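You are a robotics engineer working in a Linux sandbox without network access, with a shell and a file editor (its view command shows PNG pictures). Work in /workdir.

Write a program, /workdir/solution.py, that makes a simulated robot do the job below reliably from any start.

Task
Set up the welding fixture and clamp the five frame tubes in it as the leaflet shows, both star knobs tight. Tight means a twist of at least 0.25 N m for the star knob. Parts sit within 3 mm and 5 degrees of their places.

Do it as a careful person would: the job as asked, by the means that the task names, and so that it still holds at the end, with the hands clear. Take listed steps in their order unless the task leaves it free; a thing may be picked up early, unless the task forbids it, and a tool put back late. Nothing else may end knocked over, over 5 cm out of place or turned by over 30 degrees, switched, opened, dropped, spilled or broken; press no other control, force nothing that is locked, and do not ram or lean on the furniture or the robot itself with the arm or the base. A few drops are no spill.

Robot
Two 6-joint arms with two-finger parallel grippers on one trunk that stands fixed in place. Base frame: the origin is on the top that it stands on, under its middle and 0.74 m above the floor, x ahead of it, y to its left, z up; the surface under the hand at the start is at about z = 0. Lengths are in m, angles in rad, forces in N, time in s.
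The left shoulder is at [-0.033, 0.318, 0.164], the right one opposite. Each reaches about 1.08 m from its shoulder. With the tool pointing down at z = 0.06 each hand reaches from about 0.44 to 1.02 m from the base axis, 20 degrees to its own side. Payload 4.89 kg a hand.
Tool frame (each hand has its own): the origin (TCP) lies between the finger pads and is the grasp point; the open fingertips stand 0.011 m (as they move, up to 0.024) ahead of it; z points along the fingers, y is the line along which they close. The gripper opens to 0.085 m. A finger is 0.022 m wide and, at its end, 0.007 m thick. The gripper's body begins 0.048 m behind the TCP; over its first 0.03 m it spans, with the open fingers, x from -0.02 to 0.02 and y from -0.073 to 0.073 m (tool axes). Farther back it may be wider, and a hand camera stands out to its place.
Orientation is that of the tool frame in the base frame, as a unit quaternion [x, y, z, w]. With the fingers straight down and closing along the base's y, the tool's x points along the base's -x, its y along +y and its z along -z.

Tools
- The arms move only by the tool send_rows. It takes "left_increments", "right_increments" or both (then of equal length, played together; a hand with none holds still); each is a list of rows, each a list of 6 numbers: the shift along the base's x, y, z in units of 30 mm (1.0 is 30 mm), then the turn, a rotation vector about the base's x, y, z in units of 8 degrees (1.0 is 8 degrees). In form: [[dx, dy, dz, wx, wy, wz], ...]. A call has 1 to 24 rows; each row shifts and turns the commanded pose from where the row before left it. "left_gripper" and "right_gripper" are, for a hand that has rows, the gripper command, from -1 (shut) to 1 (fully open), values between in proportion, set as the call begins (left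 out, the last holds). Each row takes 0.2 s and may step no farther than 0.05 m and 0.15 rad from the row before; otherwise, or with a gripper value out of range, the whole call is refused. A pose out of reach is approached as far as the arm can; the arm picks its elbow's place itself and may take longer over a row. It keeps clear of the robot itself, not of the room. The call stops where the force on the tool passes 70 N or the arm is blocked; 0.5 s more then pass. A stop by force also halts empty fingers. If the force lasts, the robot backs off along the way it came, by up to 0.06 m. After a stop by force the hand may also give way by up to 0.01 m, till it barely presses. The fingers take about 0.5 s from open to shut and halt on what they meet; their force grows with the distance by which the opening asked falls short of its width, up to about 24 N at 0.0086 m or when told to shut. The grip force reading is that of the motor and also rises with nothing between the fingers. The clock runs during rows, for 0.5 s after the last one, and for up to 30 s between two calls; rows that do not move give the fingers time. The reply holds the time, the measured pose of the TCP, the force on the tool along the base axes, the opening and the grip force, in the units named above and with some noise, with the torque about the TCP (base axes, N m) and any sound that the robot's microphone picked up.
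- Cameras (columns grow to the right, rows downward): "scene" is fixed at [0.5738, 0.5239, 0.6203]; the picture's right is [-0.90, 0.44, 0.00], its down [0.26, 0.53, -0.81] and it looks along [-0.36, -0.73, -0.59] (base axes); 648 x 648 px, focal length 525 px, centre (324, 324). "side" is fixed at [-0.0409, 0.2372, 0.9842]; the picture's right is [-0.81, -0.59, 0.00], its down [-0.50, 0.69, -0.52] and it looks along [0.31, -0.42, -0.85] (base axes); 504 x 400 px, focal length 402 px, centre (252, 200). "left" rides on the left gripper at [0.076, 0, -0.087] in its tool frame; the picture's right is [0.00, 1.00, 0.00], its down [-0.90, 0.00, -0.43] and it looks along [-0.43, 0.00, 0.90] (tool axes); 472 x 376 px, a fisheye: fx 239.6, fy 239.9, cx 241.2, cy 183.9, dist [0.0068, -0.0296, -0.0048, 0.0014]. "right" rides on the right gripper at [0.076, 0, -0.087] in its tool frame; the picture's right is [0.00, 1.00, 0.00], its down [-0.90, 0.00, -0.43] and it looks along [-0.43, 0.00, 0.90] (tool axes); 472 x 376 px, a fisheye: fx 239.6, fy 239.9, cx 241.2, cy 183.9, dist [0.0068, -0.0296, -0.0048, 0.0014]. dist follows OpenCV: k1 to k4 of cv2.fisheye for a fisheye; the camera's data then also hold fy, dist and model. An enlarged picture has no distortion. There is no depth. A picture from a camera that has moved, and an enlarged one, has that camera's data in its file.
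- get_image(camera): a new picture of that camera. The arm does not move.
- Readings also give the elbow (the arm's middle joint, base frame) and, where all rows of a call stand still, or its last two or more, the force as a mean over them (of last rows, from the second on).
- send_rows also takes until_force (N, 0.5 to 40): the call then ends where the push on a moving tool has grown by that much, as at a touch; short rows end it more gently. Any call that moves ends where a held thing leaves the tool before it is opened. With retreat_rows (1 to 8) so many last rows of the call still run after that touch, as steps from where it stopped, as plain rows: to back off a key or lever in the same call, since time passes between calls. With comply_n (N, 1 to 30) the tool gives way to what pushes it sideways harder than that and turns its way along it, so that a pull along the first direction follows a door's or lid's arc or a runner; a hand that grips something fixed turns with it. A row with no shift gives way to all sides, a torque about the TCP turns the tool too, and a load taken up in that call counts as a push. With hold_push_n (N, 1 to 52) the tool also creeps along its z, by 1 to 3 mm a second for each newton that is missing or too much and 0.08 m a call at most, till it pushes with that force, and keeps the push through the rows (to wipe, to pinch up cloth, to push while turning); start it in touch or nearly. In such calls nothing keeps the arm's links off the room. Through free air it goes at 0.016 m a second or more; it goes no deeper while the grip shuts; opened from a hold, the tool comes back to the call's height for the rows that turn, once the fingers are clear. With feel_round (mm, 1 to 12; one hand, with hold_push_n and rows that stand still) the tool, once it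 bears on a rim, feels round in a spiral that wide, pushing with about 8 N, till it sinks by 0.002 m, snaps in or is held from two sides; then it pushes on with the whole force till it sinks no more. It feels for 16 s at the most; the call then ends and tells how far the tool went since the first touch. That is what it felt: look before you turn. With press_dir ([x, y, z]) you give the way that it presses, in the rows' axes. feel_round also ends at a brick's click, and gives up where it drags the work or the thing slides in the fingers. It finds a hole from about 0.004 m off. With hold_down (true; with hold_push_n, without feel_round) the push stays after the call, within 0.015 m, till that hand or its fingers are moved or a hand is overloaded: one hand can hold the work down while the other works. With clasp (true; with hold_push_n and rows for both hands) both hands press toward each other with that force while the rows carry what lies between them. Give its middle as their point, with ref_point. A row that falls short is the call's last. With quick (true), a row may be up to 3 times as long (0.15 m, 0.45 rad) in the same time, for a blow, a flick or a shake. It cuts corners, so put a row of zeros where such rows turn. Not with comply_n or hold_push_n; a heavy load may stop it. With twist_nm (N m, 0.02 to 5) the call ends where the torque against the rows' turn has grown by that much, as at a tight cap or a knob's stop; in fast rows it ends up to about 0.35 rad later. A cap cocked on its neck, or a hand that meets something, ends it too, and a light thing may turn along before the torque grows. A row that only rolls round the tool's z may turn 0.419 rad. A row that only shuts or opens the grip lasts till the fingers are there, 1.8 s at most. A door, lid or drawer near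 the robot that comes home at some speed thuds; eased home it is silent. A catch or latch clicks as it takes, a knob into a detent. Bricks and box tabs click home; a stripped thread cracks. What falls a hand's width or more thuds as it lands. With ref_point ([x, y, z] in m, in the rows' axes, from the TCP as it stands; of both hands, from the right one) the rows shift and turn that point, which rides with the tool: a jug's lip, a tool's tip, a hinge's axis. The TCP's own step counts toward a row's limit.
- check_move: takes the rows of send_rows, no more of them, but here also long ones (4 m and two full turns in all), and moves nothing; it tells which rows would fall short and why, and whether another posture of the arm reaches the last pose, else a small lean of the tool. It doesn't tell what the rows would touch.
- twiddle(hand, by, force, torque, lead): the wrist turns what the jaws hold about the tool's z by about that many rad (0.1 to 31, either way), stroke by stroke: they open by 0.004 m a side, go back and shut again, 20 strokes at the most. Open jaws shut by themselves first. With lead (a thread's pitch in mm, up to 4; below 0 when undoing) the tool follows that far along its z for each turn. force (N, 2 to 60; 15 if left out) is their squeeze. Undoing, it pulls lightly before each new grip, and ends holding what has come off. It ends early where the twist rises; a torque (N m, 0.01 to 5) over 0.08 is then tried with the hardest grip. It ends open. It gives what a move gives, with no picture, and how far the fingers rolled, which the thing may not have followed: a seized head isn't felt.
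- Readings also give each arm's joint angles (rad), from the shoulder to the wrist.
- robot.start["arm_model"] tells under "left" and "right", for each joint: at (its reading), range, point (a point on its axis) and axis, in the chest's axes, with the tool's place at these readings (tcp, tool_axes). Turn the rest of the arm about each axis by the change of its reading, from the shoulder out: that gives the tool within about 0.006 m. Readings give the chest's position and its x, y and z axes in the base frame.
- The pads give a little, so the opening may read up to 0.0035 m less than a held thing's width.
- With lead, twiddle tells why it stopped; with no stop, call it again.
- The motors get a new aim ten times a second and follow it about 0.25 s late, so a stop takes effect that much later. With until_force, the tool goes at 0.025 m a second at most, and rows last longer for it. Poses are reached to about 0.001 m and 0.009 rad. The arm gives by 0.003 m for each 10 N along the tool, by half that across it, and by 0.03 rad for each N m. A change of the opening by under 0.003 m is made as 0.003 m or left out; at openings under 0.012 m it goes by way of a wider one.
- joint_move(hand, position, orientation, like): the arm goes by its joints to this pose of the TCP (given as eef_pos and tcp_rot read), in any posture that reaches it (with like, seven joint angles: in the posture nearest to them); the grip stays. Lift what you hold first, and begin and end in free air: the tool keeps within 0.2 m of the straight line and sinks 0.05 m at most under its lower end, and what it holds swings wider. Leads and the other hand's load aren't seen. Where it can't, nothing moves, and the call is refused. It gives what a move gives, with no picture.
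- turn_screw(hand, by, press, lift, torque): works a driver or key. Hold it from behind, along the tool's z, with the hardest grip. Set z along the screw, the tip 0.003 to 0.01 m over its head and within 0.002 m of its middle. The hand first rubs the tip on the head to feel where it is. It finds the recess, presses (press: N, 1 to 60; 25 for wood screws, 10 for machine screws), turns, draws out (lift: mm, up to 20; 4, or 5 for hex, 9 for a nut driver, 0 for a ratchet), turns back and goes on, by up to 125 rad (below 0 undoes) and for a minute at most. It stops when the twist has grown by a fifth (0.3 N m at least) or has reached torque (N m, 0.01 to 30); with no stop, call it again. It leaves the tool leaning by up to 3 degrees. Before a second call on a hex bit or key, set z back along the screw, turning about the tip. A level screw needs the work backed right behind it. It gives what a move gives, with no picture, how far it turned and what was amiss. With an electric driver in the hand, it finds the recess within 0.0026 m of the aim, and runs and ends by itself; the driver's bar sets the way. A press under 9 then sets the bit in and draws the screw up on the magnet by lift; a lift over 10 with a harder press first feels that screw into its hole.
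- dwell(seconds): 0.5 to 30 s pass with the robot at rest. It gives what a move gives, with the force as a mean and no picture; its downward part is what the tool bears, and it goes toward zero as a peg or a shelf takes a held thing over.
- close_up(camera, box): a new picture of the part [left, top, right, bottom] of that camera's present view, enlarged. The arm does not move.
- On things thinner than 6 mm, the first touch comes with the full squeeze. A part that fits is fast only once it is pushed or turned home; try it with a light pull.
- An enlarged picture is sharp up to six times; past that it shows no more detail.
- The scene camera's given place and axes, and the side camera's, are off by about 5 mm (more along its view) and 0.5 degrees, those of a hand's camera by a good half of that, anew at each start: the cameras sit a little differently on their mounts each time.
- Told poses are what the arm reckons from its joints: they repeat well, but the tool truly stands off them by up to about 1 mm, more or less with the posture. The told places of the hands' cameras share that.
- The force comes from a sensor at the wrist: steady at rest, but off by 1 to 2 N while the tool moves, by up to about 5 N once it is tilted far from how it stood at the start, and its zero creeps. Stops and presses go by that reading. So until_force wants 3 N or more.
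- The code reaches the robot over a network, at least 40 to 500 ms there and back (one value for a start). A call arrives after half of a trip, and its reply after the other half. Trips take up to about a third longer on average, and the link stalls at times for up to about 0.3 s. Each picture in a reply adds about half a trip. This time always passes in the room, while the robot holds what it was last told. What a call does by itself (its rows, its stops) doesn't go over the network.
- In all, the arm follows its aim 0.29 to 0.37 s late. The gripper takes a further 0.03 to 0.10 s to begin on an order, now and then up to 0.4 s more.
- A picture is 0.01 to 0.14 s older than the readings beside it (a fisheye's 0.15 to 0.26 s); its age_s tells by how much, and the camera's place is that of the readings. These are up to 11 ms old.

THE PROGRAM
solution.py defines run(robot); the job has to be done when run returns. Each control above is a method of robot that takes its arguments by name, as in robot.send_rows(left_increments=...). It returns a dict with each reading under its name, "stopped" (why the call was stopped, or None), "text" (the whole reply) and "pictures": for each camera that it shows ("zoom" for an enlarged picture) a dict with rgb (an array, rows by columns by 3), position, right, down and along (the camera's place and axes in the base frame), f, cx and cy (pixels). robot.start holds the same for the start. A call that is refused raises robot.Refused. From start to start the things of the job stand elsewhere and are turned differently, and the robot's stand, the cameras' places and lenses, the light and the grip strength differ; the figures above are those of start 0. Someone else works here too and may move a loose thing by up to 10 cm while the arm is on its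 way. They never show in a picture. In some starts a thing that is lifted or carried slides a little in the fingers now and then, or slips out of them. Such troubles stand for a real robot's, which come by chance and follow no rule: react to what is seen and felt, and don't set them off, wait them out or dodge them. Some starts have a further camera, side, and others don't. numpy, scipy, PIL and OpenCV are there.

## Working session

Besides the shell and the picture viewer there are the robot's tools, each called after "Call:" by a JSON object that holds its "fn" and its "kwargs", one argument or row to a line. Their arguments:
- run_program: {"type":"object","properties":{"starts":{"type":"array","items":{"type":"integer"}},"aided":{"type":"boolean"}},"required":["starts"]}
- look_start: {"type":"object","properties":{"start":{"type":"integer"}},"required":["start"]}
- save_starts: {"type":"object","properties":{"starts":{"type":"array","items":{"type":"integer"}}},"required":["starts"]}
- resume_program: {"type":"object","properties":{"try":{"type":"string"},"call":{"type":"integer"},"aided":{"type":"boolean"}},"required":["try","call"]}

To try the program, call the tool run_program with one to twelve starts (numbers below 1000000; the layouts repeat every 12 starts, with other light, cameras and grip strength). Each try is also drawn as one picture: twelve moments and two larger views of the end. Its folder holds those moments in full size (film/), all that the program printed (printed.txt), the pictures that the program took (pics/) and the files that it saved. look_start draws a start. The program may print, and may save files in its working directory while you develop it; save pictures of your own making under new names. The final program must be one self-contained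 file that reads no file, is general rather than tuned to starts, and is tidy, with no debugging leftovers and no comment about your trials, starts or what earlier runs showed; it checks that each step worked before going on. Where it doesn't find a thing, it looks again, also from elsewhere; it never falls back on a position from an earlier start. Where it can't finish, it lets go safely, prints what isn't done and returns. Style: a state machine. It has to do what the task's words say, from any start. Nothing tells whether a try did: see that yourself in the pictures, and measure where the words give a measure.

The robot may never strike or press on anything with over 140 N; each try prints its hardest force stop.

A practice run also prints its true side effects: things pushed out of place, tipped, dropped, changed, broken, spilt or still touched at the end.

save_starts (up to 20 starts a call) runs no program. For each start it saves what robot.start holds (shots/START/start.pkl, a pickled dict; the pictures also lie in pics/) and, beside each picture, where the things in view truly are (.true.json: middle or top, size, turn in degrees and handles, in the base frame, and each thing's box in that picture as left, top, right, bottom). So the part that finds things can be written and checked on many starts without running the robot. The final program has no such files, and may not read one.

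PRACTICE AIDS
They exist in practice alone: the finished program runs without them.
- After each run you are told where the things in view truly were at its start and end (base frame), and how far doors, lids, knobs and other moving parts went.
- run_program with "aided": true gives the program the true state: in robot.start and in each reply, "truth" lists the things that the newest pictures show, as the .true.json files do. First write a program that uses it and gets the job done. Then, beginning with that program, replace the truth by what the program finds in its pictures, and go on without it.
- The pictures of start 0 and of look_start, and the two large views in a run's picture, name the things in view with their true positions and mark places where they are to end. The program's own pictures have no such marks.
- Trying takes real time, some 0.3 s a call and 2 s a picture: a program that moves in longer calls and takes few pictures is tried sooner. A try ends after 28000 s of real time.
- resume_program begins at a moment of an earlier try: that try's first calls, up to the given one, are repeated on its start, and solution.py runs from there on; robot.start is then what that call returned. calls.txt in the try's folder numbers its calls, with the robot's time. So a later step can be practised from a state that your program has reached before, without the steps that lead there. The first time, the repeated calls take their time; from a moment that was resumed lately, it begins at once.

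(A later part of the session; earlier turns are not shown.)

```bash
cd /workdir; cat src/40_sight.py
```

```text
# ------------------------------------------------------------------ pictures

PIXEL_MIDDLE = 0.25
GAMMA = 2.2


def told_pose(picture):
    axes = np.array([picture["right"], picture["down"], picture["along"]]).T
    return frame(picture["position"], Rotation.from_matrix(axes).as_matrix())


def above(values, level, softness):
    return special.expit((values - level) / softness).astype(np.float32)


class Camera:
    """A hand's fisheye camera, and what is learnt about it on the way."""

    def __init__(self, name, picture, tool):
        self.name = name
        self.mount = inverse(tool) @ told_pose(picture)
        self.focal, self.centre = picture["f"], np.array([picture["cx"], picture["cy"]])
        self.size = np.array(picture["rgb"].shape[1::-1])
        self.error = np.eye(4)          # the true camera in the frame of the told one
        self.grey = None                # the plate's colour as this camera shows it

    def pixels(self, tool, points):
        local = apply(inverse(tool @ self.mount), points)
        return self.centre + self.focal * unit(local[:, :2]) * angle(local, Z)[:, None]

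    def box(self, tool, points):
        """The square part of the fisheye picture that holds the points."""
        pixels = np.clip(self.pixels(tool, points), 0, self.size)
        low, high = pixels.min(0), pixels.max(0)
        side = np.clip(max(high - low), 80, 280)
        corner = np.clip((low + high - side) / 2, 0, self.size - side)
        return [int(v) for v in (*corner, *corner + side)]


class View:
    """An enlarged, undistorted picture, with the robot as it stood in it."""

    def __init__(self, picture, camera, tool, balls, arms):
        self.rgb, self.camera, self.tool = picture["rgb"], camera, tool
        self.told = told_pose(picture)
        self.focal, self.centre = picture["f"], np.array([picture["cx"], picture["cy"]])
        self.size = np.array(self.rgb.shape[1::-1])
        self.balls = np.c_[apply(tool, balls[:, :3]), balls[:, 3]]
        self.arms = Solids(arms)

    @property
    def pose(self):
        return self.told @ self.camera.error

    @cached_property
    def light(self):
        """The picture in linear light, where a blurred edge stays in its place."""
        return cv2.GaussianBlur((self.rgb.astype(np.float32) / 255) ** GAMMA, (0, 0), 0.7)

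    @property
    def logs(self):
        return np.log(cv2.GaussianBlur(self.rgb.astype(np.float32), (0, 0), 0.8) + 4)

    @cached_property
    def colours(self):
        """For each colour of a part, how much each pixel looks like it."""
        red, green, blue = (self.logs - self.camera.grey).transpose(2, 0, 1)
        a, b = (red - green) / 0.23, (green - blue) / 0.34      # the bench's wood is (1, 1)
        warmth = (a + b) / 2
        reddish, bluish = above(a - np.maximum(b, 0), 2, 0.3), above(-warmth, 0.9, 0.2)
        neutral = above(-np.abs(warmth), -0.5, 0.12)
        dark = above(-green - 0.7 * np.maximum(warmth, 0), -0.1, 0.15) * (1 - reddish) * (1 - bluish)
        layers = {"red": reddish, "blue": bluish,
                  "brass": above(b - a / 2, 1, 0.12),
                  "steel": neutral * (above(green, -0.5, 0.15) + above(green, 0.25, 0.12)) / 2,
                  "black": dark * (1 + above(-green, 0.3, 0.12)) / 2}
        return {colour: layer.astype(np.float16) for colour, layer in layers.items()}

    @cached_property
    def ridges(self):
        """For eight directions, how clearly (0 to 1) an edge runs across it at or next to each pixel."""
        right, down = np.gradient(np.log(cv2.GaussianBlur(self.rgb.astype(np.float32), (0, 0), 1.2) + 12), axis=(1, 0))
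        changes = (length(right * float(np.cos(t)) + down * float(np.sin(t))) for t in np.arange(8) * np.pi / 8)
        return np.array([cv2.dilate(c / (c + 0.04), np.ones((3, 3))) for c in changes], np.float16)

    def sharpness(self, points, normals):
        """How clearly an edge runs across each normal at the points."""
        pixels = np.clip(np.rint(self.project(points) - PIXEL_MIDDLE), 0, self.size - 1).astype(int)
        ways = np.rint(np.arctan2(normals[:, 1], normals[:, 0]) * 8 / np.pi).astype(int) % 8
        return self.ridges[ways, pixels[..., 1], pixels[..., 0]].astype(float)

    def shows(self, solids, colour, pixels):
        """At which pixels the first of the solids in the line of sight has that colour."""
        rays = unit(np.c_[(pixels - self.centre) / self.focal, np.ones(len(pixels))]) @ self.pose[:3, :3].T
        ranges = solids.of_colour(colour).first_hit(self.pose[:3, 3], rays)
        shown = np.isfinite(ranges)
        if shown.any():
            shown[shown] = ranges[shown] < solids.first_hit(self.pose[:3, 3], rays[shown]) + 1e-6
        return shown

    def project(self, points, pose=None):
        local = apply(inverse(self.pose if pose is None else pose), points)
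        return self.centre + self.focal * local[..., :2] / np.maximum(local[..., 2:], 1e-3)

    def scale(self, points):
        """Pixels per metre at the points."""
        return self.focal / np.maximum(apply(inverse(self.pose), points)[..., 2], 1e-3)

    def sees(self, points, solids, border=3):
        """Which points lie in the picture and are not hidden."""
        pixels, eye = self.project(points), self.pose[:3, 3]
        seen = np.all((pixels > border) & (pixels < self.size - 1 - border), axis=1)
        rays = points[seen] - eye
        free = np.min([solids.first_hit(eye, unit(rays)), self.arms.first_hit(eye, unit(rays)),
                       first_ball_hit(eye, unit(rays), self.balls)], axis=0)
        seen[seen] = free > length(rays) - 0.003
        return seen

    def sample(self, layer, pixels):
        """A layer of the picture at a two-dimensional array of pixels."""
        maps = (pixels - PIXEL_MIDDLE).astype(np.float32)
        return cv2.remap(np.asarray(layer, np.float32), maps, None, cv2.INTER_LINEAR, borderMode=cv2.BORDER_REPLICATE)

    def edges(self, points, normals, reach, inside):
        """Find an outline near where it is expected.

        It is sought along each point's outward normal in the picture, as a sharp change of
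        colour at which the layer `inside` falls off. Returns its pixels and their weights.
        """
        pixels = self.project(points)
        spans = np.maximum(reach * self.scale(points), 2.5)
        steps = np.linspace(-1.5, 1.5, 49)
        lines = pixels[:, None] + (spans[:, None] * steps)[..., None] * normals[:, None]
        beside = normals[:, None, ::-1] * (1.5, -1.5)
        colour = sum(self.sample(self.light, lines + k * beside) for k in (-1, 0, 1)) / 3
        change = length(ndimage.gaussian_filter1d(colour, 1.0, axis=1, order=1))
        fall = -ndimage.gaussian_filter1d(self.sample(inside, lines), 4.0, axis=1, order=1) * 10
        merit = np.sqrt(change) * (0.1 + np.clip(fall, 0, 1)) * np.exp(-steps ** 2 / 2) * (np.abs(steps) <= 1)
        peaks = (change >= np.roll(change, 1, 1)) & (change >= np.roll(change, -1, 1))
        best = np.argmax(merit * peaks, axis=1).clip(1, len(steps) - 2)
        rows = np.arange(len(points))
        before, peak, after = (change[rows, best + k] for k in (-1, 0, 1))
        fraction = np.clip((after - before) / np.maximum(4 * peak - 2 * before - 2 * after, 1e-9), -0.5, 0.5)
        offsets = spans * np.interp(best + fraction, np.arange(len(steps)), steps)
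        contrast = peak / (spans * (steps[1] - steps[0])) / (colour[rows, best].mean(1) + 0.005)
        weights = np.clip(contrast / 0.08, 0, 1) * np.clip(0.3 + fall[rows, best], 0, 1) * peaks[rows, best]
        return pixels + offsets[:, None] * normals, weights


class Chart:
    """A grid over part of the bench, on which pictures are laid flat."""

    PITCH = 0.002

    def __init__(self, low, high, plate=None):
        xs, ys = (np.arange(a, b, self.PITCH) for a, b in zip(low, high))
        self.xy = np.stack(np.meshgrid(xs, ys, indexing="ij"), axis=-1)
        self.shape = self.xy.shape[:2]
        self.ground = np.zeros(self.shape) if plate is None else ground(plate, self.xy)

    def points(self, height):
        return np.dstack([self.xy, self.ground + height])

    def lay(self, view, layer, height):
        return view.sample(layer, view.project(self.points(height)))

    def _where(self, test, height):
        """The cells whose points pass a test, worked out on a coarser grid."""
        coarse = self.points(height)[::3, ::3]
        passed = ndimage.binary_erosion(test(coarse.reshape(-1, 3)).reshape(coarse.shape[:2]), border_value=1)
        return passed.repeat(3, 0).repeat(3, 1)[:self.shape[0], :self.shape[1]]

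    def seen(self, view, solids, height):
        return self._where(lambda points: view.sees(points, solids), height)

    def clear_of(self, view, solids, colour, height):
        """The cells that have nothing of a colour behind them."""
        return self._where(lambda points: ~view.shows(solids, colour, view.project(points)), height)

    def grain(self, view, height):
        """How clearly edges run through the cells, by the cosine and sine of twice their normal's angle."""
        a, b = np.gradient(self.lay(view, view.logs, height), axis=(0, 1))
        return np.sum([a * a - b * b, 2 * a * b], axis=-1) / np.sum(a * a + b * b + 0.03 ** 2, axis=-1)

    def relief(self, solids):
        """How high the solids reach over each cell."""
        points = self.points(0).reshape(-1, 3)
        eye = points.mean(0) + 200 * Z
        rays = unit(points - eye)
        return np.maximum(eye[2] + solids.first_hit(eye, rays) * rays[:, 2], 0).reshape(self.shape)

    def covers(self, point):
        return np.all((point[:2] > self.xy[0, 0] + 0.04) & (point[:2] < self.xy[-1, -1] - 0.04))

    def cells(self, points):
        cells = np.rint((points[..., :2] - self.xy[0, 0]) / self.PITCH).astype(int)
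        return tuple(np.moveaxis(np.clip(cells, 0, np.subtract(self.shape, 1)), -1, 0))

    @classmethod
    def stencil(cls, radius):
        """Offsets of the cells round a middle cell."""
        span = np.arange(-int(radius / cls.PITCH), int(radius / cls.PITCH) + 1) * cls.PITCH
        return np.stack(np.meshgrid(span, span, indexing="ij"), axis=-1)


def correlate(layer, stencil):
    return cv2.filter2D(layer, -1, stencil.astype(np.float32), borderType=cv2.BORDER_CONSTANT)


# ------------------------------------------------------------------ finding the plate


def find_plate(view):
    """The pose that fits the plate's grid of holes best, and the share of holes seen there."""
    below = view.pose[:2, 3]
    chart = Chart(below - 0.5, below + 0.5)
    light = chart.lay(view, view.logs[..., 2], PLATE_TOP)
    spots = ndimage.grey_closing(cv2.GaussianBlur(light, (0, 0), 1.5), 13) - cv2.GaussianBlur(light, (0, 0), 1.5)
    spots = cv2.GaussianBlur(np.clip(spots / 0.4, 0, 1), (0, 0), 1) * chart.seen(view, Solids([]), PLATE_TOP)
    offsets = Chart.stencil(0.24)
    best = (0, None)
    for yaw in np.radians(np.arange(-30, 31, 1.5)):
        stencil = np.zeros(offsets.shape[:2])
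        for marks, sign in ((HOLES, 1), (BETWEEN_HOLES, -1)):
            cells = np.rint((apply(turn(Z * yaw), marks)[:, :2] - offsets[0, 0]) / Chart.PITCH).astype(int)
            stencil[cells[:, 0], cells[:, 1]] = sign / len(marks)
        score = correlate(spots, stencil)
        if score.max() > best[0]:
            best = score.max(), turn(Z * yaw, (*chart.xy.reshape(-1, 2)[score.argmax()], PLATE_TOP))
    return best[1], best[0]


def rims(view, pose, middles, radius, count=16):
    """Points on level circles in a frame, and their outward normals in the picture."""
    t = np.arange(count) * 2 * np.pi / count
    spokes = np.c_[np.cos(t), np.sin(t), 0 * t]
    points = (np.reshape(middles, (-1, 1, 3)) + radius * spokes).reshape(-1, 3)
    ahead = points + 1e-4 * np.tile(np.cross(Z, spokes), (len(points) // count, 1))
    tangents = unit(view.project(apply(pose, ahead)) - view.project(apply(pose, points)))
    return points, tangents[:, ::-1] * (-1, 1)


def nudged(pose, x):
    return pose @ turn(x[3:6], x[:3])


def calibrate(camera, views, plate, solids):
    """Fit the camera's mount and the plate's pose to the rims of the holes.

    Sets the camera's error and grey. Returns the plate's pose and the typical misfit.
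    """
    for reach in (0.007, 0.005, 0.003, 0.0015, 0.001):
        found = []
        for view in views:
            points, normals = rims(view, plate, HOLES, HOLE_RADIUS)
            seen = view.sees(apply(plate, points), solids, border=12)
            if seen.any():
                points, normals = points[seen], normals[seen]
                pixels, weights = view.edges(apply(plate, points), normals, reach, -view.logs[..., 2])
                found.append((view, points, normals, pixels, weights / view.scale(apply(plate, points))))

        def misfit(x):
            rows = [weights * np.sum(normals * (view.project(apply(nudged(plate, x[6:]), points),
                                                             nudged(view.pose, x)) - pixels), axis=1)
                    for view, points, normals, pixels, weights in found]
            mount, lie = difference(np.eye(4), nudged(camera.error, x)), nudged(plate, x[6:])
            return 1000 * np.concatenate([*rows, mount[0] * 0.1, mount[1] * 0.02, lie[2, :2] * 0.05,
                                          [(lie[2, 3] - PLATE_TOP) * 0.1]])

        fit = optimize.least_squares(misfit, np.zeros(12), loss="soft_l1", f_scale=250 * reach, x_scale=0.001)
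        camera.error, plate = nudged(camera.error, fit.x), nudged(plate, fit.x[6:])
    bare = apply(plate, BETWEEN_HOLES)
    camera.grey = np.median(np.vstack(
        [view.sample(view.logs, view.project(bare)[None])[0, view.sees(bare, solids)] for view in views]), axis=0)
    return plate, np.median(np.abs(fit.fun)) / 1000
```

```bash
cd /workdir; cat src/50_parts.py src/60_workplace.py
```

```text
# ------------------------------------------------------------------ finding the parts

FOUND = 0.35                    # the least score of an outline that counts as a part
# How far a pose may be off: three shifts and three turns.
LYING = np.array([0.02, 0.02, 0, 0, 0, 0.5])
NEARLY_LYING = np.array([0.02, 0.02, 0.002, 0.02, 0.02, 0.5])
TUMBLED = np.array([0.02, 0.02, 0.005, 0.1, 0.1, 0.5])
ANYHOW = np.array([0.02, 0.02, 0.02, 0.3, 0.3, 0.5])


def outline(view, kind, pose, whole):
    """Points of a part, in its frame, that make its outline in a view, and their normals."""
    pieces, scale = [], view.scale(apply(pose, kind.middle))
    spacing = np.clip(8 / scale, 0.002, 0.004)
    for corners in kind.hulls if whole else kind.coloured(pose[2, :3]):
        pixels = view.project(apply(pose, corners))
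        order = cv2.convexHull(pixels.astype(np.float32), returnPoints=False).ravel()
        sides = np.roll(pixels[order], -1, axis=0) - pixels[order]
        pieces.append((corners[order], pixels[order], unit(sides)[:, ::-1] * (1, -1)))
    all_points, all_normals = [], []
    for corners, pixels, normals in pieces:
        sides = np.roll(corners, -1, axis=0) - corners
        spans = np.minimum(length(sides), length(np.roll(pixels, -1, axis=0) - pixels) / scale)
        ends = np.cumsum(spans)
        stations = np.arange(spacing / 2, ends[-1], spacing)
        k = np.searchsorted(ends, stations)
        points = corners[k] + sides[k] * (1 - (ends[k] - stations) / spans[k])[:, None]
        outside = view.project(apply(pose, points)) + normals[k] * 0.001 * scale
        free = np.all([np.max(outside @ n.T - np.sum(p * n, axis=1), axis=1) > 0 for _, p, n in pieces], axis=0)
        all_points.append(points[free])
        all_normals.append(normals[k][free])
    if kind.bore and abs(pose[2, 2]) > 0.7:
        side = np.sign(pose[2, 2])
        points, normals = rims(view, pose, Z * side * kind.body[0].half[2], kind.bore)
        all_points.append(points)
        all_normals.append(-side * normals)
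    return np.vstack(all_points), np.vstack(all_normals)


def visible_outline(view, kind, pose, solids, whole=False):
    points, normals = outline(view, kind, pose, whole)
    pegs = [peg.moved(pose) for peg in kind.pegs]
    seen = view.sees(apply(pose, points), Solids(solids.prisms + pegs) if pegs else solids, border=6)
    return points[seen], normals[seen]


def showing(views, kind, pose):
    """The views that may hold something of a part."""
    middle = apply(pose, kind.middle)
    return [view for view in views if np.all(
        np.abs(view.project(middle) - view.size / 2) < view.size / 2 + kind.size * view.scale(middle))]


def score(kind, pose, views, solids):
    """How well the part's colour ends at its outline: on the whole, and on its worst side.

    Before things of the same colour, an edge in the picture has to do instead.
    """
    steps, sides, agreement = [], [], []
    for view in views:
        for point, normal, shown in kind.marks:
            point = apply(pose, point[None])
            if angle(pose[:3, :3] @ normal, view.pose[:3, 3] - point[0]) < 0.8 and view.sees(point, solids)[0]:
                colour = view.sample(view.colours[kind.colour], view.project(point)[None])[0, 0]
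                agreement.append(1 - abs(colour - shown))
        points, normals = visible_outline(view, kind, pose, solids)
        if len(points):
            points = apply(pose, points)
            across = normals * np.maximum(0.0025 * view.scale(points), 2)[:, None]
            pixels = view.project(points)
            beside = np.array([pixels - across, pixels + across])
            inner, outer = view.sample(view.colours[kind.colour], beside)
            step = inner - outer
            doubtful = np.any([view.shows(solids, kind.colour, side) for side in beside], axis=0)
            if doubtful.any():
                step = np.where(doubtful, inner * np.clip(2 * view.sharpness(points, normals) - 0.7, 0, 1), step)
            steps.append(step)
            way = normals @ view.pose[:2, :2].T
            sides.append(np.floor(np.arctan2(way[:, 1], way[:, 0]) * 4 / np.pi))
    if sum(map(len, steps)) < 12:
        return 0.0
    steps, sides = np.concatenate(steps), np.concatenate(sides)
    worst = min(steps[sides == k].mean() for k in set(sides) if np.sum(sides == k) > 1)
    return float(2 * steps.mean() + worst) / 3 * min(1, 0.5 + 0.7 * np.mean(agreement or [1]))


def fit(kind, pose, views, solids, play, reaches=(0.007, 0.004, 0.002, 0.0012), axes=np.eye(3)):
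    """The pose near a given one that best fits the part's outline in the views.

    The play tells how far the given pose may be off, along and about the axes.
    """
    middle, x = apply(pose, kind.middle), np.zeros(6)

    def posed(x):
        return shifted(turn_about(middle, axes @ (x * play)[3:]) @ pose, axes @ (x * play)[:3])

    for reach in reaches:
        found, now = [], posed(x)
        for view in views:
            points, normals = visible_outline(view, kind, now, solids)
            if len(points):
                pixels, weights = view.edges(apply(now, points), normals, reach, view.colours[kind.colour])
                noise = np.hypot(0.5, reach / 4 * view.scale(apply(now, points)))
                found.append((view, points, normals, pixels, weights, noise))

        def misfit(x):
            rows, moved = [x], posed(x)
            for view, points, normals, pixels, weights, noise in found:
                off = np.sum(normals * (view.project(apply(moved, points)) - pixels), axis=1) / noise
                rows.append(0.5 * weights * off / (1 + off ** 2) ** 0.3)
            return np.concatenate(rows)

        x = optimize.least_squares(misfit, x, method="lm", ftol=1e-3).x
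    return posed(x)


def slide(kind, pose, view, downs):
    """Where a part now sits that had this pose in the fingers; None if it has not moved.

    It can only have slid down, in one of these directions of the tool's frame, and turned
    between the pads. Its silhouette is tried on the picture's edges for all such moves,
    and a move has to earn its place by a clearly better match.
    """
    axes, pinch = view.tool[:3, :3], apply(view.tool, 0.012 * Z)
    ways = unit(np.linspace(*downs, 1 + int(angle(*downs) / 0.3))[::-1] * (1, 0, 1)) @ axes.T
    falls, drifts, ways = (np.array(column) for column in zip(*itertools.product(
        np.arange(26) / 1000, np.linspace(-1, 1, 7), ways)))
    levers = np.cross(apply(pose, kind.middle) - pinch, ways) @ axes[:, 1]
    best = -np.inf, None
    for pitch in np.radians(np.arange(-60, 61, 2)):
        turned = turn_about(pinch, pitch * axes[:, 1]) @ pose
        points, normals = visible_outline(view, kind, turned, Solids([]), whole=True)
        shifts = falls[:, None] * ways + drifts[:, None] * np.cross(axes[:, 1], ways) * (0.001 + 0.012 * abs(pitch))
        moved = (falls > 0.0015) | (pitch != 0)
        doubt = 0.07 * moved + 3 * falls + 0.02 * np.abs(drifts)
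        doubt += abs(pitch) * np.where(levers * np.sign(pitch) > 0.006, 0.15, 0.6)
        if len(points) > 12:
            merit = view.sharpness(apply(turned, points) + shifts[:, None], normals).mean(1) - doubt
            k = np.argmax(merit)
            if merit[k] > best[0]:
                best = merit[k], shifted(turned, shifts[k]) if falls[k] > 0.0025 or abs(pitch) > 0.1 else None
    return best[1]


def footprints(kind, rest, yaw):
    """Stencils of the part seen from above, of a band round it, and of the grain of its outline."""
    pose = kind.resting(rest, yaw, 0, 0, 0)
    offsets = Chart.stencil(kind.size + 0.014)
    inside = np.zeros(offsets.shape[:2], np.uint8)
    for corners in kind.hulls:
        cells = (apply(pose, corners)[:, 1::-1] - offsets[0, 0]) / Chart.PITCH
        cv2.fillConvexPoly(inside, cv2.convexHull(np.int32(cells * 16)), 1, shift=4)
    distance = ndimage.distance_transform_edt(inside == 0) * Chart.PITCH
    core, band = ndimage.binary_erosion(inside), (distance > 0.002) & (distance < 0.009)
    a, b = np.gradient(ndimage.gaussian_filter(inside.astype(float), 0.6))
    return core / core.sum(), band / band.sum(), np.array([a * a - b * b, 2 * a * b]) / np.sum(a * a + b * b)


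def proposals(kind, rest, views, chart, solids, lift=0.0, by_edges=False):
    """Poses at which the views, laid flat at the part's height, show its shape in its colour.

    Before things of the same colour only its edges can give it away.
    """
    height = lift + np.mean([apply(rest, c)[:, 2].mean() + 0.002 for c in kind.coloured(rest[2, :3])])
    sums, weights = np.zeros((4, *chart.shape), np.float32), np.zeros((2, *chart.shape), np.float32)
    for view in views:
        seen = chart.seen(view, solids, height)
        masks = np.array([seen & chart.clear_of(view, solids, kind.colour, height), seen])
        sums[:2] += masks * chart.lay(view, view.colours[kind.colour], height)
        weights += masks
        if by_edges and seen.any():
            sums[2:] += seen * chart.grain(view, height)
    telling, colour, *grain = sums / np.maximum(weights, 1)[[0, 1, 1, 1]]
    upright = abs(rest[2, 2]) > 0.99
    period = kind.period if upright or kind in TUBES else 2 * np.pi
    yaws = np.arange(0, period + 1e-6, min(0.008 / kind.size, 0.25))
    best, best_yaw = np.zeros((2, *chart.shape))
    for yaw in yaws:
        core, band, rim = footprints(kind, rest, yaw)
        match = correlate((telling + colour) / 2 if by_edges else telling, core - band)
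        if by_edges:
            match += correlate(colour, core) * sum(map(correlate, grain, rim))
        best_yaw[match > best] = yaw
        best = np.maximum(best, match)
    peaks = np.argwhere((best == ndimage.maximum_filter(best, 9)) & (best > 0.2))
    peaks = sorted(map(tuple, peaks), key=lambda cell: -best[cell])
    return [kind.resting(rest, best_yaw[cell], *chart.xy[cell], chart.ground[cell]) for cell in peaks]


def overlaps(part, solids):
    """Whether a part lies well inside other things."""
    core = part.kind.middle + 0.6 * (part.kind.skin - part.kind.middle)
    return np.mean(solids.distance(apply(part.pose, core)) < 0) > 0.15


def refined(kind, pose, views, solids):
    """The part near a pose. It keeps that pose's height and tilt unless the views speak against them."""
    pose = fit(kind, pose, views, solids, LYING)
    parts = [Part(kind, pose, score(kind, pose, views, solids))]
    if len(views) > 1 and 0.1 < parts[0].score < 0.65:
        pose = fit(kind, pose, views, solids, ANYHOW)
        if apply(pose, kind.corners)[:, 2].min() > -0.0025:
            parts.append(Part(kind, pose, score(kind, pose, views, solids) - 0.12))
    return max(parts, key=lambda part: part.score)


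def lying(kind, count, views, chart, plate, things):
    """Possible parts of a kind that lie on the bench or the rack as they usually do."""
    solids, found = Solids(things), []

    def possible(pose):
        above_bench = apply(pose, kind.corners)[:, 2].min() > -0.006
        return above_bench and over(BENCH, plate, pose[:3, 3]) and not overlaps(Part(kind, pose), solids)

    for rest in kind.rests[:kind.usual] + [UPRIGHT] * (kind in PLUGS):
        poses = proposals(kind, rest, views, chart, solids)
        poses = itertools.islice(filter(possible, poses), 2 * count + 2)
        found += [refined(kind, pose, showing(views, kind, pose), solids) for pose in poses]
    return found


def settled(kind, pose, chart, relief):
    """The pose in which a part, let down at this one, comes to rest on a relief."""
    weight = apply(pose, kind.bulk.mean(0))
    points, tilt = apply(pose, kind.bulk) - weight, np.zeros(3)
    steps = np.array(list(itertools.product((0, -1, 1, -3, 3), (0, -1, 1, -3, 3), [0])))
    for size in [0.03] * 10 + [0.01] * 3:
        tilts = tilt + size * steps
        tilted = points @ Rotation.from_rotvec(tilts).as_matrix().transpose(0, 2, 1)
        heights = np.max(relief[chart.cells(weight + tilted)] - tilted[..., 2], axis=1)
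        best = np.argmin(heights + 0.002 * length(tilts))
        tilt = tilts[best]
    return shifted(turn_about(weight, tilt) @ pose, Z * (heights[best] - weight[2]))


def tumbled(kind, count, views, chart, plate, things):
    """Possible parts of a kind that lie any way up, also across or on top of other things."""
    solids, starts = Solids(things), []
    relief = chart.relief(solids)
    reliefs = relief, ndimage.grey_erosion(relief, 5)
    for rest, lift in itertools.product(kind.rests, (0, 0.016, 0.032)):
        poses = proposals(kind, rest, views, chart, solids, lift, by_edges=True)[:count + 2]
        spins = _spins(6 if kind is KNOB and abs(rest[2, 2]) < 0.9 else 1)      # it looks round from above
        for pose, spin, heights in itertools.product(poses, spins, reliefs):
            middle = frame(apply(pose, kind.middle))
            start = settled(kind, middle @ spin @ inverse(middle) @ pose, chart, heights)
            new = all(np.abs(apply(start, kind.skin) - apply(other, kind.skin)).max() > 0.005 for other in starts)
            if new and over(BENCH, plate, start[:3, 3]) and start[2, 3] < 0.15:
                starts.append(start)

    def fitted(pose, reaches):
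        near = showing(views, kind, pose)
        pose = fit(kind, pose, near, solids, TUMBLED, reaches)
        points = apply(pose, kind.bulk)
        gap = min(solids.distance(points).min(), points[:, 2].min())
        return Part(kind, pose, score(kind, pose, near, solids) - 0.05 - 40 * max(abs(gap) - 0.003, 0))

    rough = sorted((fitted(start, (0.007, 0.004)) for start in starts), key=lambda part: -credit(part, plate))
    return [fitted(part.pose, (0.004, 0.002, 0.0012)) for part in rough[:8 + 4 * count]]


def credit(part, plate):
    """A candidate's score, less where a shadow between the parts on the plate could pass for it."""
    shady = part.kind is KNOB and over(PLATE, plate, part.middle) and part.middle[2] < plate[2, 3] + STUD_TOP
    return part.score - 0.25 * shady


def find_parts(kind, count, views, chart, plate, things, guesses, sure):
    """Up to so many parts of a kind, each with room of its own. The search goes on until all are sure."""
    expected = [refined(kind, pose, showing(views, kind, pose), Solids(things)) for pose in guesses]
    found = list(expected)
    for search in (lying, tumbled):
        found += search(kind, count, views, chart, plate, things)
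        parts = []
        for part in sorted(found, key=lambda part: -credit(part, plate) - 0.12 * (part in expected)):
            taken = Solids(things + [p for other in parts for p in other.prisms()])
            if credit(part, plate) > FOUND and len(parts) < count and not overlaps(part, taken):
                parts.append(part)
        if len(parts) == count and min(credit(part, plate) for part in parts) > sure:
            break
    return parts


# ------------------------------------------------------------------ the workplace

DOWN = -Z


def leaning(azimuth, lean):
    """A line of sight that leans off the vertical."""
    return np.array([np.sin(lean) * np.cos(azimuth), np.sin(lean) * np.sin(azimuth), -np.cos(lean)])


def widened(points, margin):
    return np.vstack([points + margin * way for way in (X, Y, -X, -Y)])


class Workplace:
    """The two hands and what is known of the bench; moves and looks that avoid collisions."""

    def __init__(self, robot):
        self.robot, self.readings = robot, dict(robot.start)
        self.hands = [Hand(robot, name, self.readings) for name in HANDS]
        self.rng = np.random.default_rng(1)
        self.plate = None
        self.parts = []                 # all that are known, but for a held one
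        self.spurned = []               # (hand, tool pose) at which something went wrong
        self.choose_parking()

    def choose_parking(self):
        """Each arm waits swung as far round its own side as the room allows."""
        postures = np.array([(swung, -0.1, 1.55, 1.45, np.pi / 2, 0) for swung in np.linspace(0, -2.5, 26)])
        for hand in self.hands:
            slack = Space(hand.arm, Solids(self.furniture()), hand_balls(FULL_OPENING)).slack(postures)
            hand.parking = postures[max(np.argmin(np.r_[slack > 0, False]) - 1, 0)]

    def other(self, hand):
        return self.hands[hand is self.hands[0]]

    def furniture(self):
        if self.plate is None:
            return mast() + UNSEEN_BENCH
        return mast() + fixture(self.plate) + surroundings(self.plate)

    def things(self, but=None):
        return self.furniture() + [p for part in self.parts if part is not but for p in part.prisms()]

    @contextmanager
    def without(self, part):
        """The bench as it will be once a part has been taken away."""
        parts, self.parts = self.parts, [other for other in self.parts if other is not part]
        try:
            yield
        finally:
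            self.parts = parts

    def whereabouts(self, part):
        """The middle of a part in the base frame, whether it is held or not."""
        holder = [hand.pose for hand in self.hands if hand.held is part]
        return apply(holder[0], part.middle) if holder else part.middle

    def obstacles(self, hand, but=None):
        """What a hand has to keep clear of, with the other arm parked."""
        other = self.other(hand)
        return Solids(self.things(but) + other.arm.prisms(other.parking))

    def space(self, hand):
        other = self.other(hand)
        return Space(hand.arm, Solids(self.things() + other.arm.prisms(other.joints)), hand.carried())

    def spite(self, hand, poses):
        """What it costs to try again near poses that failed."""
        cost = np.zeros(len(poses))
        for who, pose in self.spurned:
            if who is hand:
                near = length(poses[:, :3, 3] - pose[:3, 3]) < 0.13
                cost += near * (0.3 + 2 * (length((poses - pose)[:, :3, :3].reshape(-1, 9)) < 0.3))
        return cost

    def travel(self, hand, pose):
        """Bring a hand to a pose through free air."""
        q, allowed = hand.arm.solve(pose)
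        try:
            if not allowed[0]:
                raise Trouble(f"a pose is out of the {hand.name} arm's reach")
            *way, last = self.space(hand).path(hand.joints, q[0], self.rng)
            for posture in way:
                hand.glide(posture)
            hand.glide(last, pose)
        except Trouble:
            if not hand.held or hand.holds():
                self.spurned.append((hand, pose))
            raise

    def rise(self, hand):
        """Lift a hand straight up until it is well clear of everything."""
        poses = np.array([shifted(hand.aim, Z * lift) for lift in np.arange(0, 0.13, 0.01)])
        q, allowed = hand.arm.solve(poses)
        count = np.argmin(np.r_[allowed, False])
        if count:
            best = np.argmax(np.minimum(self.space(hand).slack(q[:count]), 0.04) - 0.001 * np.arange(count))
            if best:
                hand.line(poses[best], step=0.005, until_force=25)

    def park(self, hand):
        if np.abs(hand.joints - hand.parking).max() > 0.1:
            self.travel(hand, hand.arm.forward(hand.parking)[0][0])

    def call_on(self, hand):
        """Make room for a hand."""
        self.park(self.other(hand))

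    def snap(self, hand, points):
        """A picture of the points from where the hand is."""
        hand.follow([hand.aim])
        reply = self.robot.close_up(camera=hand.name, box=hand.camera.box(hand.pose, points))
        other = self.other(hand)
        arms = hand.arm.prisms(hand.joints, 0.008)[:-2] + other.arm.prisms(other.joints, 0.008)
        return View(reply["pictures"]["zoom"], hand.camera, hand.pose, finger_balls(hand.width), arms)

    def viewpoint(self, hand, points, distance, sight=DOWN, yaw=None):
        """The cost and tool pose of the best look at the points, as near to the wish as can be."""
        sights = [sight, DOWN] + [leaning(a, lean) for lean in (0.3, 0.6, 0.9) for a in np.arange(8) * np.pi / 4]
        middle, poses, costs = points.mean(0), [], []
        for way, farther, k in itertools.product(sights, (1, 1.35), range(8)):
            heading = k * np.pi / 4 + (yaw or 0)
            pose = turn(swing(DOWN, way)) @ tool_down((0, 0, 0), heading) @ turn(Y * 0.15)
            eye = middle - way * distance * farther
            poses.append(shifted(pose, eye - apply(pose, hand.camera.mount[:3, 3])))
            costs.append(3 * angle(way, sight) + 2 * (farther - 1) + (yaw is not None) * min(k, 8 - k))
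        q, allowed = hand.arm.solve(poses)
        solids = self.obstacles(hand)
        allowed[allowed] = Space(hand.arm, solids, hand_balls(FULL_OPENING)).slack(q[allowed]) > 0
        costs = np.array(costs) + 0.4 * np.abs(q - hand.joints) @ Arm.LEVERS + self.spite(hand, np.array(poses))
        best = np.inf, None
        for k in sorted(np.flatnonzero(allowed), key=costs.__getitem__):
            if costs[k] >= best[0]:
                break
            eye = apply(poses[k], hand.camera.mount[:3, 3])
            blockers = Solids(solids.prisms + hand.arm.prisms(q[k], 0.008)[:-2])
            hidden = blockers.first_hit(eye, unit(points - eye)) < length(points - eye) - 0.003
            if costs[k] + 6 * hidden.mean() < best[0]:
                best = costs[k] + 6 * hidden.mean(), poses[k]
        return best

    def look(self, points, distance, hand=None, margin=0.0, **wish):
        """Move a hand, or the better placed one, to look at the points. None if it cannot."""
        options = [(*self.viewpoint(h, points, distance, **wish), h) for h in ([hand] if hand else self.hands)]
        _, pose, hand = min(options, key=lambda option: option[0])
        if pose is None:
            return None
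        self.call_on(hand)
        if hand.opening < FULL_OPENING:
            hand.grip(FULL_OPENING)
        self.travel(hand, pose)
        return self.snap(hand, widened(points, margin))
```

```bash
cd /workdir; cat src/70_plans.py src/80_seating.py
```

```text
# ------------------------------------------------------------------ planning a transfer

MOST_TILT = np.radians(62)
SPARES = ((0.008, 0.9), (0.014, 0.3), (0.022, 0.0))         # fingers wider than the part, and the cost
LIFTS = np.array([0, 0.01, 0.022, 0.036, 0.05, 0.065, 0.08, 0.1, 0.12])
NO_LOAD = np.zeros((0, 4))


@dataclass
class Berth:
    """A tool pose to which the hand can come straight down."""

    pose: np.ndarray
    opening: float
    lift: float
    cost: float
    way_out: tuple = ()         # the offsets through which the load is lifted away

    @property
    def hover(self):
        return shifted(self.pose, Z * self.lift)


@dataclass
class Goal:
    """Poses, in the plate's frame, any of which will do for a part. Without a place it is set aside."""

    poses: np.ndarray
    cost: float = 0.0
    place: Place = None


@dataclass
class Plan:
    hand: Hand
    part: Part
    grip: np.ndarray            # the tool in the part's frame
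    width: float
    pick: Berth
    target: np.ndarray          # the part in the plate's frame
    drop: Berth
    goal: Goal
    cost: float

    @property
    def place(self):
        return self.goal.place


@cache
def all_grips(kind):
    """Every way to hold a kind of part: tool poses in its frame, widths and costs."""
    own, grips = Solids(kind.body + kind.pegs), []
    for point, axis, width, cost in kind.grips:
        balls = hand_balls(width + 0.008)
        downward = X if axis[2] == 1 else unit(axis[2] * axis - Z)
        for k, side, (rank, (ahead, aside)) in itertools.product(range(24), (1, -1), enumerate(kind.depths)):
            y, z = side * axis, apply(turn(axis * k * np.pi / 12), downward)
            pose = frame(point, np.c_[np.cross(y, z), y, z]) @ frame((aside, 0, ahead - fingertip(width)))
            if np.min(own.distance(apply(pose, balls[:, :3])) - balls[:, 3]) > 0.002:
                grips.append((pose, width, cost + 0.6 * rank))
    return tuple(map(np.array, zip(*grips)))


def berth(arm, solids, pose, width, load):
    """The best opening and height from which to come down to a tool pose, or None."""
    q, allowed = arm.solve([shifted(pose, Z * lift) for lift in LIFTS])
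    q, options = q[:np.argmin(np.r_[allowed, False])], []
    for spare, cost in SPARES if len(q) > 3 else ():
        balls = hand_balls(width, width + spare)
        carried = np.vstack([balls, load])
        free = Space(arm, solids, carried).slack(q[3:]) > -0.004
        top = 3 + np.argmax(free)
        tool, links = arm.clearance(q[:top], carried, solids)
        tool = tool[:, :len(balls)]
        if not free.any() or tool.min() < 0.0008 or links.min() < 0.008:
            break
        heights = apply(pose, balls[:, :3])[:, 2] - balls[:, 3]
        cramp = np.max(0.6 * np.minimum(heights - heights.min(), 0.012) - tool, initial=0)
        cost += 200 * cramp + 40 * max(0.025 - links.min(), 0)
        options.append(Berth(pose, width + spare, LIFTS[top], cost, (Z * LIFTS[top],)))
    return min(options, key=lambda option: option.cost, default=None)


def low_berth(arm, solids, pose, width, load):
    """A berth for a part under the arm's own shoulder, which has to be drawn out before it can rise; or None."""
    outward = (pose[:3, 3] - arm.shoulder) * (1, 1, 0)
    found = length(outward) < 0.4 and berth(arm, solids, pose, width, NO_LOAD)
    space = Space(arm, solids, np.vstack([hand_balls(width), load]))
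    for reach, veer in itertools.product((0.06, 0.11, 0.16), (0, 0.5, -0.5)) if found else ():
        step = apply(turn(Z * veer), reach * unit(outward))
        way = np.array([Z * 0.044, Z * 0.044 + step, Z * 0.08 + step])
        offsets = np.linspace(way[:-1], way[1:], 8, axis=1).reshape(-1, 3)
        q, allowed = arm.solve([shifted(pose, offset) for offset in offsets])
        tool, links = arm.clearance(q, space.carried, solids)
        if allowed.all() and tool.min() > 0.004 and links.min() > 0.008 and space.slack(q[-1:])[0] > 0:
            return replace(found, way_out=tuple(way), cost=found.cost + 1 + 5 * reach)
    return None


def strain(arm, poses, most_tilt, tilt_cost):
    """Joint angles for tool poses and how awkward they are; infinite where the arm cannot."""
    tilt = np.arccos(np.clip(-poses[:, 2, 2], -1, 1))
    q, cost = np.zeros((len(poses), 6)), np.full(len(poses), np.inf)
    sound = np.flatnonzero((tilt < most_tilt) & (np.abs(poses[:, 2, 1]) < 0.45))
    if len(sound):
        q[sound], allowed = arm.solve(poses[sound])
        sound = sound[allowed]
        margin = np.minimum(q[sound] - arm.limits[:, 0], arm.limits[:, 1] - q[sound])
        cost[sound] = tilt_cost * tilt[sound] + 5 * np.maximum(0.3 - margin, 0).sum(1)
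    return q, cost


class Planner:
    """Chooses the hand, the grip and the target for a part."""

    def __init__(self, work):
        self.work = work

    def to_places(self, places):
        return [Goal(place.pose @ np.array(place.kind.alike), place=place) for place in places]

    def aside(self, part, hand, taker):
        """Goals on free spots of the bench that suit a hand, and the one that takes the part from there."""
        kind, plate = part.kind, self.work.plate
        xs, ys = np.arange(-0.32, 0.28, 0.03), np.arange(-0.52, 0.53, 0.03)
        spots = np.array([(x, y, 0.012 - PLATE_TOP) for x in xs for y in ys])
        reaches = [length(apply(plate, spots)[:, :2] - h.arm.shoulder[:2]) for h in (hand, taker)]
        solids = Solids(self.work.things(but=part))
        room = solids.distance(apply(plate, spots))
        costs = 15 * np.maximum(np.abs(np.array(reaches) - 0.55) - 0.2, 0).sum(0) + 30 * (0.1 - room)
        costs += length(apply(plate, spots) - self.work.whereabouts(part)) + 0.5 * length(spots)
        rests = kind.rests + ([kind.grounded(inverse(plate) @ hand.load)] if part is hand.held else [])
        alike, goals, used = np.array(kind.alike[::1 + len(kind.alike) // 9]), [], []
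        for k in sorted(np.flatnonzero(room > 0.035), key=costs.__getitem__):
            if len(used) < 6 and all(length(spots[k] - spot) > 0.07 for spot in used):
                before = len(goals)
                for (rank, rest), yaw in itertools.product(enumerate(rests), np.arange(8) * np.pi / 4):
                    pose = kind.resting(rest, yaw, *spots[k, :2], -PLATE_TOP)
                    skin = apply(plate @ pose, kind.skin)
                    gap = solids.distance(skin).min()
                    if gap > 0.022 and over(BENCH, plate, skin).all():
                        goals.append(Goal(pose @ alike, costs[k] + 8 * rank + 20 * max(0.05 - gap, 0)))
                used += [spots[k]] * (len(goals) > before)
        return goals

    def plan(self, hand, part, goals, limit=np.inf):
        """The cheapest way for a hand to bring a part to one of the goals, or None."""
        kind, arm = part.kind, hand.arm
        if part is hand.held:
            grips, widths, costs = inverse(part.pose)[None], np.array([hand.width]), np.zeros(1)
            q = hand.joints[None]
        else:
            grips, widths, costs = all_grips(kind)
            q, extra = strain(arm, part.pose @ grips, MOST_TILT, 2)
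            extra += self.work.spite(hand, part.pose @ grips) + 0.1 * np.abs(q - hand.joints) @ Arm.LEVERS
            costs = costs + extra
            grips, widths, costs, q = (a[costs < limit] for a in (grips, widths, costs, q))
        rows = []
        for goal in goals if len(grips) else ():
            screwed = goal.place is not None and kind is KNOB
            drops = (self.work.plate @ goal.poses[:, None] @ grips).reshape(-1, 4, 4)
            ends, extra = strain(arm, drops, 0.12 if screwed else MOST_TILT, 8 if kind in TUBES else 5)
            extra += screwed * 0.5 * (np.pi + ends[:, 5] * arm.mirror[1]) + self.work.spite(hand, drops)
            n, g = np.divmod(np.arange(len(drops)), len(grips))
            total = goal.cost + costs[g] + extra + 0.1 * np.abs(ends - q[g]) @ Arm.LEVERS
            rows += [(total[k], g[k], goal.poses[n[k]], drops[k], goal) for k in np.flatnonzero(total < limit)]
        solids, berths, best = self.work.obstacles(hand, but=part), {}, None

        def berth_at(pose, g, finder=berth):
            key = finder, *np.round(pose[:3].ravel(), 3)
            if key not in berths:
                berths[key] = finder(arm, solids, pose, widths[g], kind.balls(inverse(grips[g])))
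            return berths[key]

        for cost, g, target, pose, goal in sorted(rows, key=lambda row: row[0]):
            if cost >= limit or len(berths) > 800:
                break
            if part is hand.held:
                pick = Berth(hand.pose, 0, 0, 0)
            else:
                pick = berth_at(part.pose @ grips[g], g) or berth_at(part.pose @ grips[g], g, low_berth)
            drop = pick and berth_at(pose, g)
            if drop and cost + pick.cost + drop.cost < limit:
                limit = cost + pick.cost + drop.cost
                best = Plan(hand, part, grips[g], widths[g], pick, target, drop, goal, limit)
        return best

    def direct(self, parts, places, hands):
        """The cheapest plan that brings one of the parts to one of the places, or None."""
        best, goals = None, self.to_places(places)
        for hand, part in itertools.product(hands, parts):
            best = self.plan(hand, part, goals, best.cost if best else DEAREST) or best
        return best

    def relay(self, part, places, hands):
        """A plan that sets a part aside; if possible so that it can go to one of the places from there."""
        spot = apply(self.work.plate, places[0].pose[:3, 3] if places else np.zeros(3))
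        taker = min(self.work.hands, key=lambda h: abs(length(spot[:2] - h.arm.shoulder[:2]) - 0.55))
        fallback = None
        for hand in sorted(hands, key=lambda h: h is not taker):
            goals = self.aside(part, hand, taker)
            for _ in range(10):
                plan = self.plan(hand, part, goals)
                if plan is None:
                    break
                set_aside = Part(part.kind, self.work.plate @ plan.target)
                with self.work.without(part):
                    if not places or self.direct([set_aside], places, self.work.hands):
                        return plan
                fallback = fallback or plan
                goals = [goal for goal in goals if goal is not plan.goal]
        return fallback

    def wrench(self, place):
        """A hand, and the berth in which its fingers stand round a knob on its stud."""
        options = []
        for hand, yaw in itertools.product(self.work.hands, np.arange(8) * np.pi / 4):
            pose = hand.plate @ tool_down(place.pose[:3, 3] + Z * (0.011 + fingertip(0.044)), yaw)
            found = berth(hand.arm, self.work.obstacles(hand), pose, 0.06, NO_LOAD)
            if found:
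                q, cost = strain(hand.arm, pose[None], MOST_TILT, 0)
                cost += abs(q[0, 5]) + 0.3 * np.abs(q[0] - hand.joints) @ Arm.LEVERS
                options.append((found.cost + cost[0], hand, found))
        if not options:
            raise Trouble("no hand can get at the knob")
        return min(options, key=lambda option: option[0])[1:]

    def best(self, parts, places, hands):
        """A plan for one of the parts: straight to one of the places, or else by way of the bench."""
        relays = (self.relay(part, places, hands) for part in parts)
        return self.direct(parts, places, hands) or next(filter(None, relays), None)


# ------------------------------------------------------------------ seating a part by touch

SEATED = 0.0035                 # a part that stops this close above its place is in
TUBE_SEATED = 0.016             # a tube may have slid down in the fingers by this much
TIGHTEN_TO = 0.45               # N m, safely over the 0.25 that counts as tight
LONG_TUBE_WEIGHT = -3.5 * Z


def imbalance(hand, torque_when_empty):
    """How far along itself a lifted long tube is off its supposed place, by the torque of its weight."""
    expected = np.cross(hand.load[:3, 3] - apply(hand.pose, SENSOR), LONG_TUBE_WEIGHT)
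    per_metre = np.cross(hand.load[:3, 2], LONG_TUBE_WEIGHT)
    return abs((hand.wrist_torque - torque_when_empty - expected) @ per_metre) / (per_metre @ per_metre)


def height_over(hand, target):
    """How far the middle of the held part is above that of its target."""
    middle = hand.held.kind.middle
    return apply(hand.load, middle)[2] - apply(target, middle)[2]


def come_down(hand, pose):
    """Line the held part up over a pose and lower it there, where nothing should be in its way."""
    over_it = shifted(pose, Z * max(height_over(hand, pose), 0))
    if hand.lower(over_it, 10) or hand.lower(pose, 8):
        raise Trouble(f"the {hand.held.kind.name} met something {1000 * height_over(hand, pose):.0f} mm too early")


def check_depth(hand, target):
    if height_over(hand, target) > (TUBE_SEATED if hand.held.kind in TUBES else SEATED):
        raise Trouble(f"the {hand.held.kind.name} stopped {1000 * height_over(hand, target):.0f} mm above its place")


def set_down(hand, target):
    """Stand the held part on the bench."""
    come_down(hand, shifted(target, Z * 0.02))
    hand.lower(shifted(target, -Z * 0.008), 3.5, step=0.0015)


def push_home(hand, target):
    """Bring pegs into their holes, or a bore down its stud."""
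    come_down(hand, shifted(target, Z * (hand.held.kind.entry + 0.013)))
    hand.lower(shifted(target, -Z * 0.003), 8, step=0.002)
    if height_over(hand, target) > SEATED:
        hand.follow([hand.aim] * 4, hold_push_n=14, feel_round=4, press_dir=[0, 0, -1])
        hand.check_hold()
    check_depth(hand, target)


def lay_tube(hand, target, outward, way):
    """Lay a tube between its stops, which leave it hardly any play.

    One end goes down first and feels for its stop, then the other end follows,
    and last the tube is pushed outward against the corner blocks.
    """
    half = hand.held.kind.body[0].half[2]
    along = way * target[:3, 2]
    inside = shifted(target, -0.003 * outward)
    raised = shifted(inside, Z * 0.013)
    pivot = raised[:3, 3] + along * half - Z * 0.003
    tilted = turn_about(pivot, np.cross(Z, along) * 0.01 / half) @ raised
    come_down(hand, shifted(tilted, -along * (0.003 + 0.03 * half)))
    for force in (4, 8):
        if not hand.lower(shifted(tilted, along * 0.02), force, step=0.001):
            raise Trouble("the tube's end did not find its stop")
        found = along * ((hand.load[:3, 3] - tilted[:3, 3]) @ along)
        if found @ along > -0.0015:
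            break
    hand.lower(shifted(raised, found), 10, step=0.002)
    if hand.lower(shifted(inside, found + Z * 0.002), 10, step=0.002):
        check_depth(hand, target)
        found = found + Z * height_over(hand, target)
        hand.lower(shifted(inside, found + Z * 0.002), 20)
    if outward.any():
        if not hand.lower(shifted(target, found + Z * 0.002 + 0.005 * outward), 6, step=0.001):
            raise Trouble("the tube's side did not find the corner blocks")
    hand.lower(shifted(hand.aim @ hand.held.pose, -Z * 0.005), 8, step=0.001)
    check_depth(hand, target)


def start_thread(hand, target, feel):
    """Set a knob on its stud and turn it on until a light pull shows that it has caught."""
    on_top = shifted(target, Z * KNOB.entry)
    come_down(hand, shifted(on_top, Z * 0.008))
    if not hand.lower(shifted(on_top, -Z * 0.006), 4, step=0.001):
        raise Trouble("the knob did not find its stud")
    if feel:
        hand.follow([hand.aim] * 4, hold_push_n=6, feel_round=4, press_dir=[0, 0, -1])
        found = hand.load
        hand.line(shifted(hand.aim, Z * 0.008))
        hand.take_bearings()
        hand.lower(shifted(found, Z * 0.006), 8)
        hand.lower(shifted(found, -Z * 0.004), 4, step=0.001)
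    poses = np.array([turn_about(target[:3, 3], -Z * 0.14 * k) @ hand.aim for k in range(1, 41)])
    q, allowed = hand.arm.solve(poses)
    allowed &= np.r_[True, np.abs(np.diff(q[:, 5])) < 1]
    poses = poses[:np.argmin(np.r_[allowed, False])]
    for half in (poses[:20], poses[20:]):
        if len(half):
            hand.follow(shifted(half, Z * (hand.aim[2, 3] - half[0, 2, 3])), hold_push_n=7, press_dir=[0, 0, -1])
    hand.check_hold()
    hand.line(shifted(hand.aim, Z * 0.0015))
    if not hand.lower(shifted(hand.aim @ hand.held.pose, Z * 0.005), 5, step=0.001):
        raise Trouble("the knob's thread did not catch")


def screw_down(hand):
    """Twiddle the knob between the open fingers down its stud, until a fresh grip cannot turn it on."""
    working = hand.aim
    for _ in range(6):
        reply = hand.note(hand.robot.twiddle(hand=hand.name, by=20, force=20, torque=TIGHTEN_TO,
                                             lead=1000 * THREAD_PITCH))
        hand.aim = hand.pose
        if "torque" in str(reply["stopped"]) and abs(reply["fingers rolled"]) < 0.5:
            return
        hand.grip(0.07)
        hand.line(working)
    raise Trouble("the knob does not get tight")


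def check_knob(hand, target):
    """Feel, from the fingers' place round a knob, that it has gone all the way down."""
    top = target[2, 3] + KNOB.corners[:, 2].max()
    hand.line(shifted(hand.aim, Z * 0.04), until_force=15)
    hand.grip(0.02)
    reach = fingertip(hand.width)
    touched = hand.line(shifted(hand.aim, Z * (top - 0.006 + reach - hand.aim[2, 3])), step=0.002, until_force=4)
    if not touched or hand.pose[2, 3] - reach > top + 0.003:
        raise Trouble("the knob does not sit on its washer")
```

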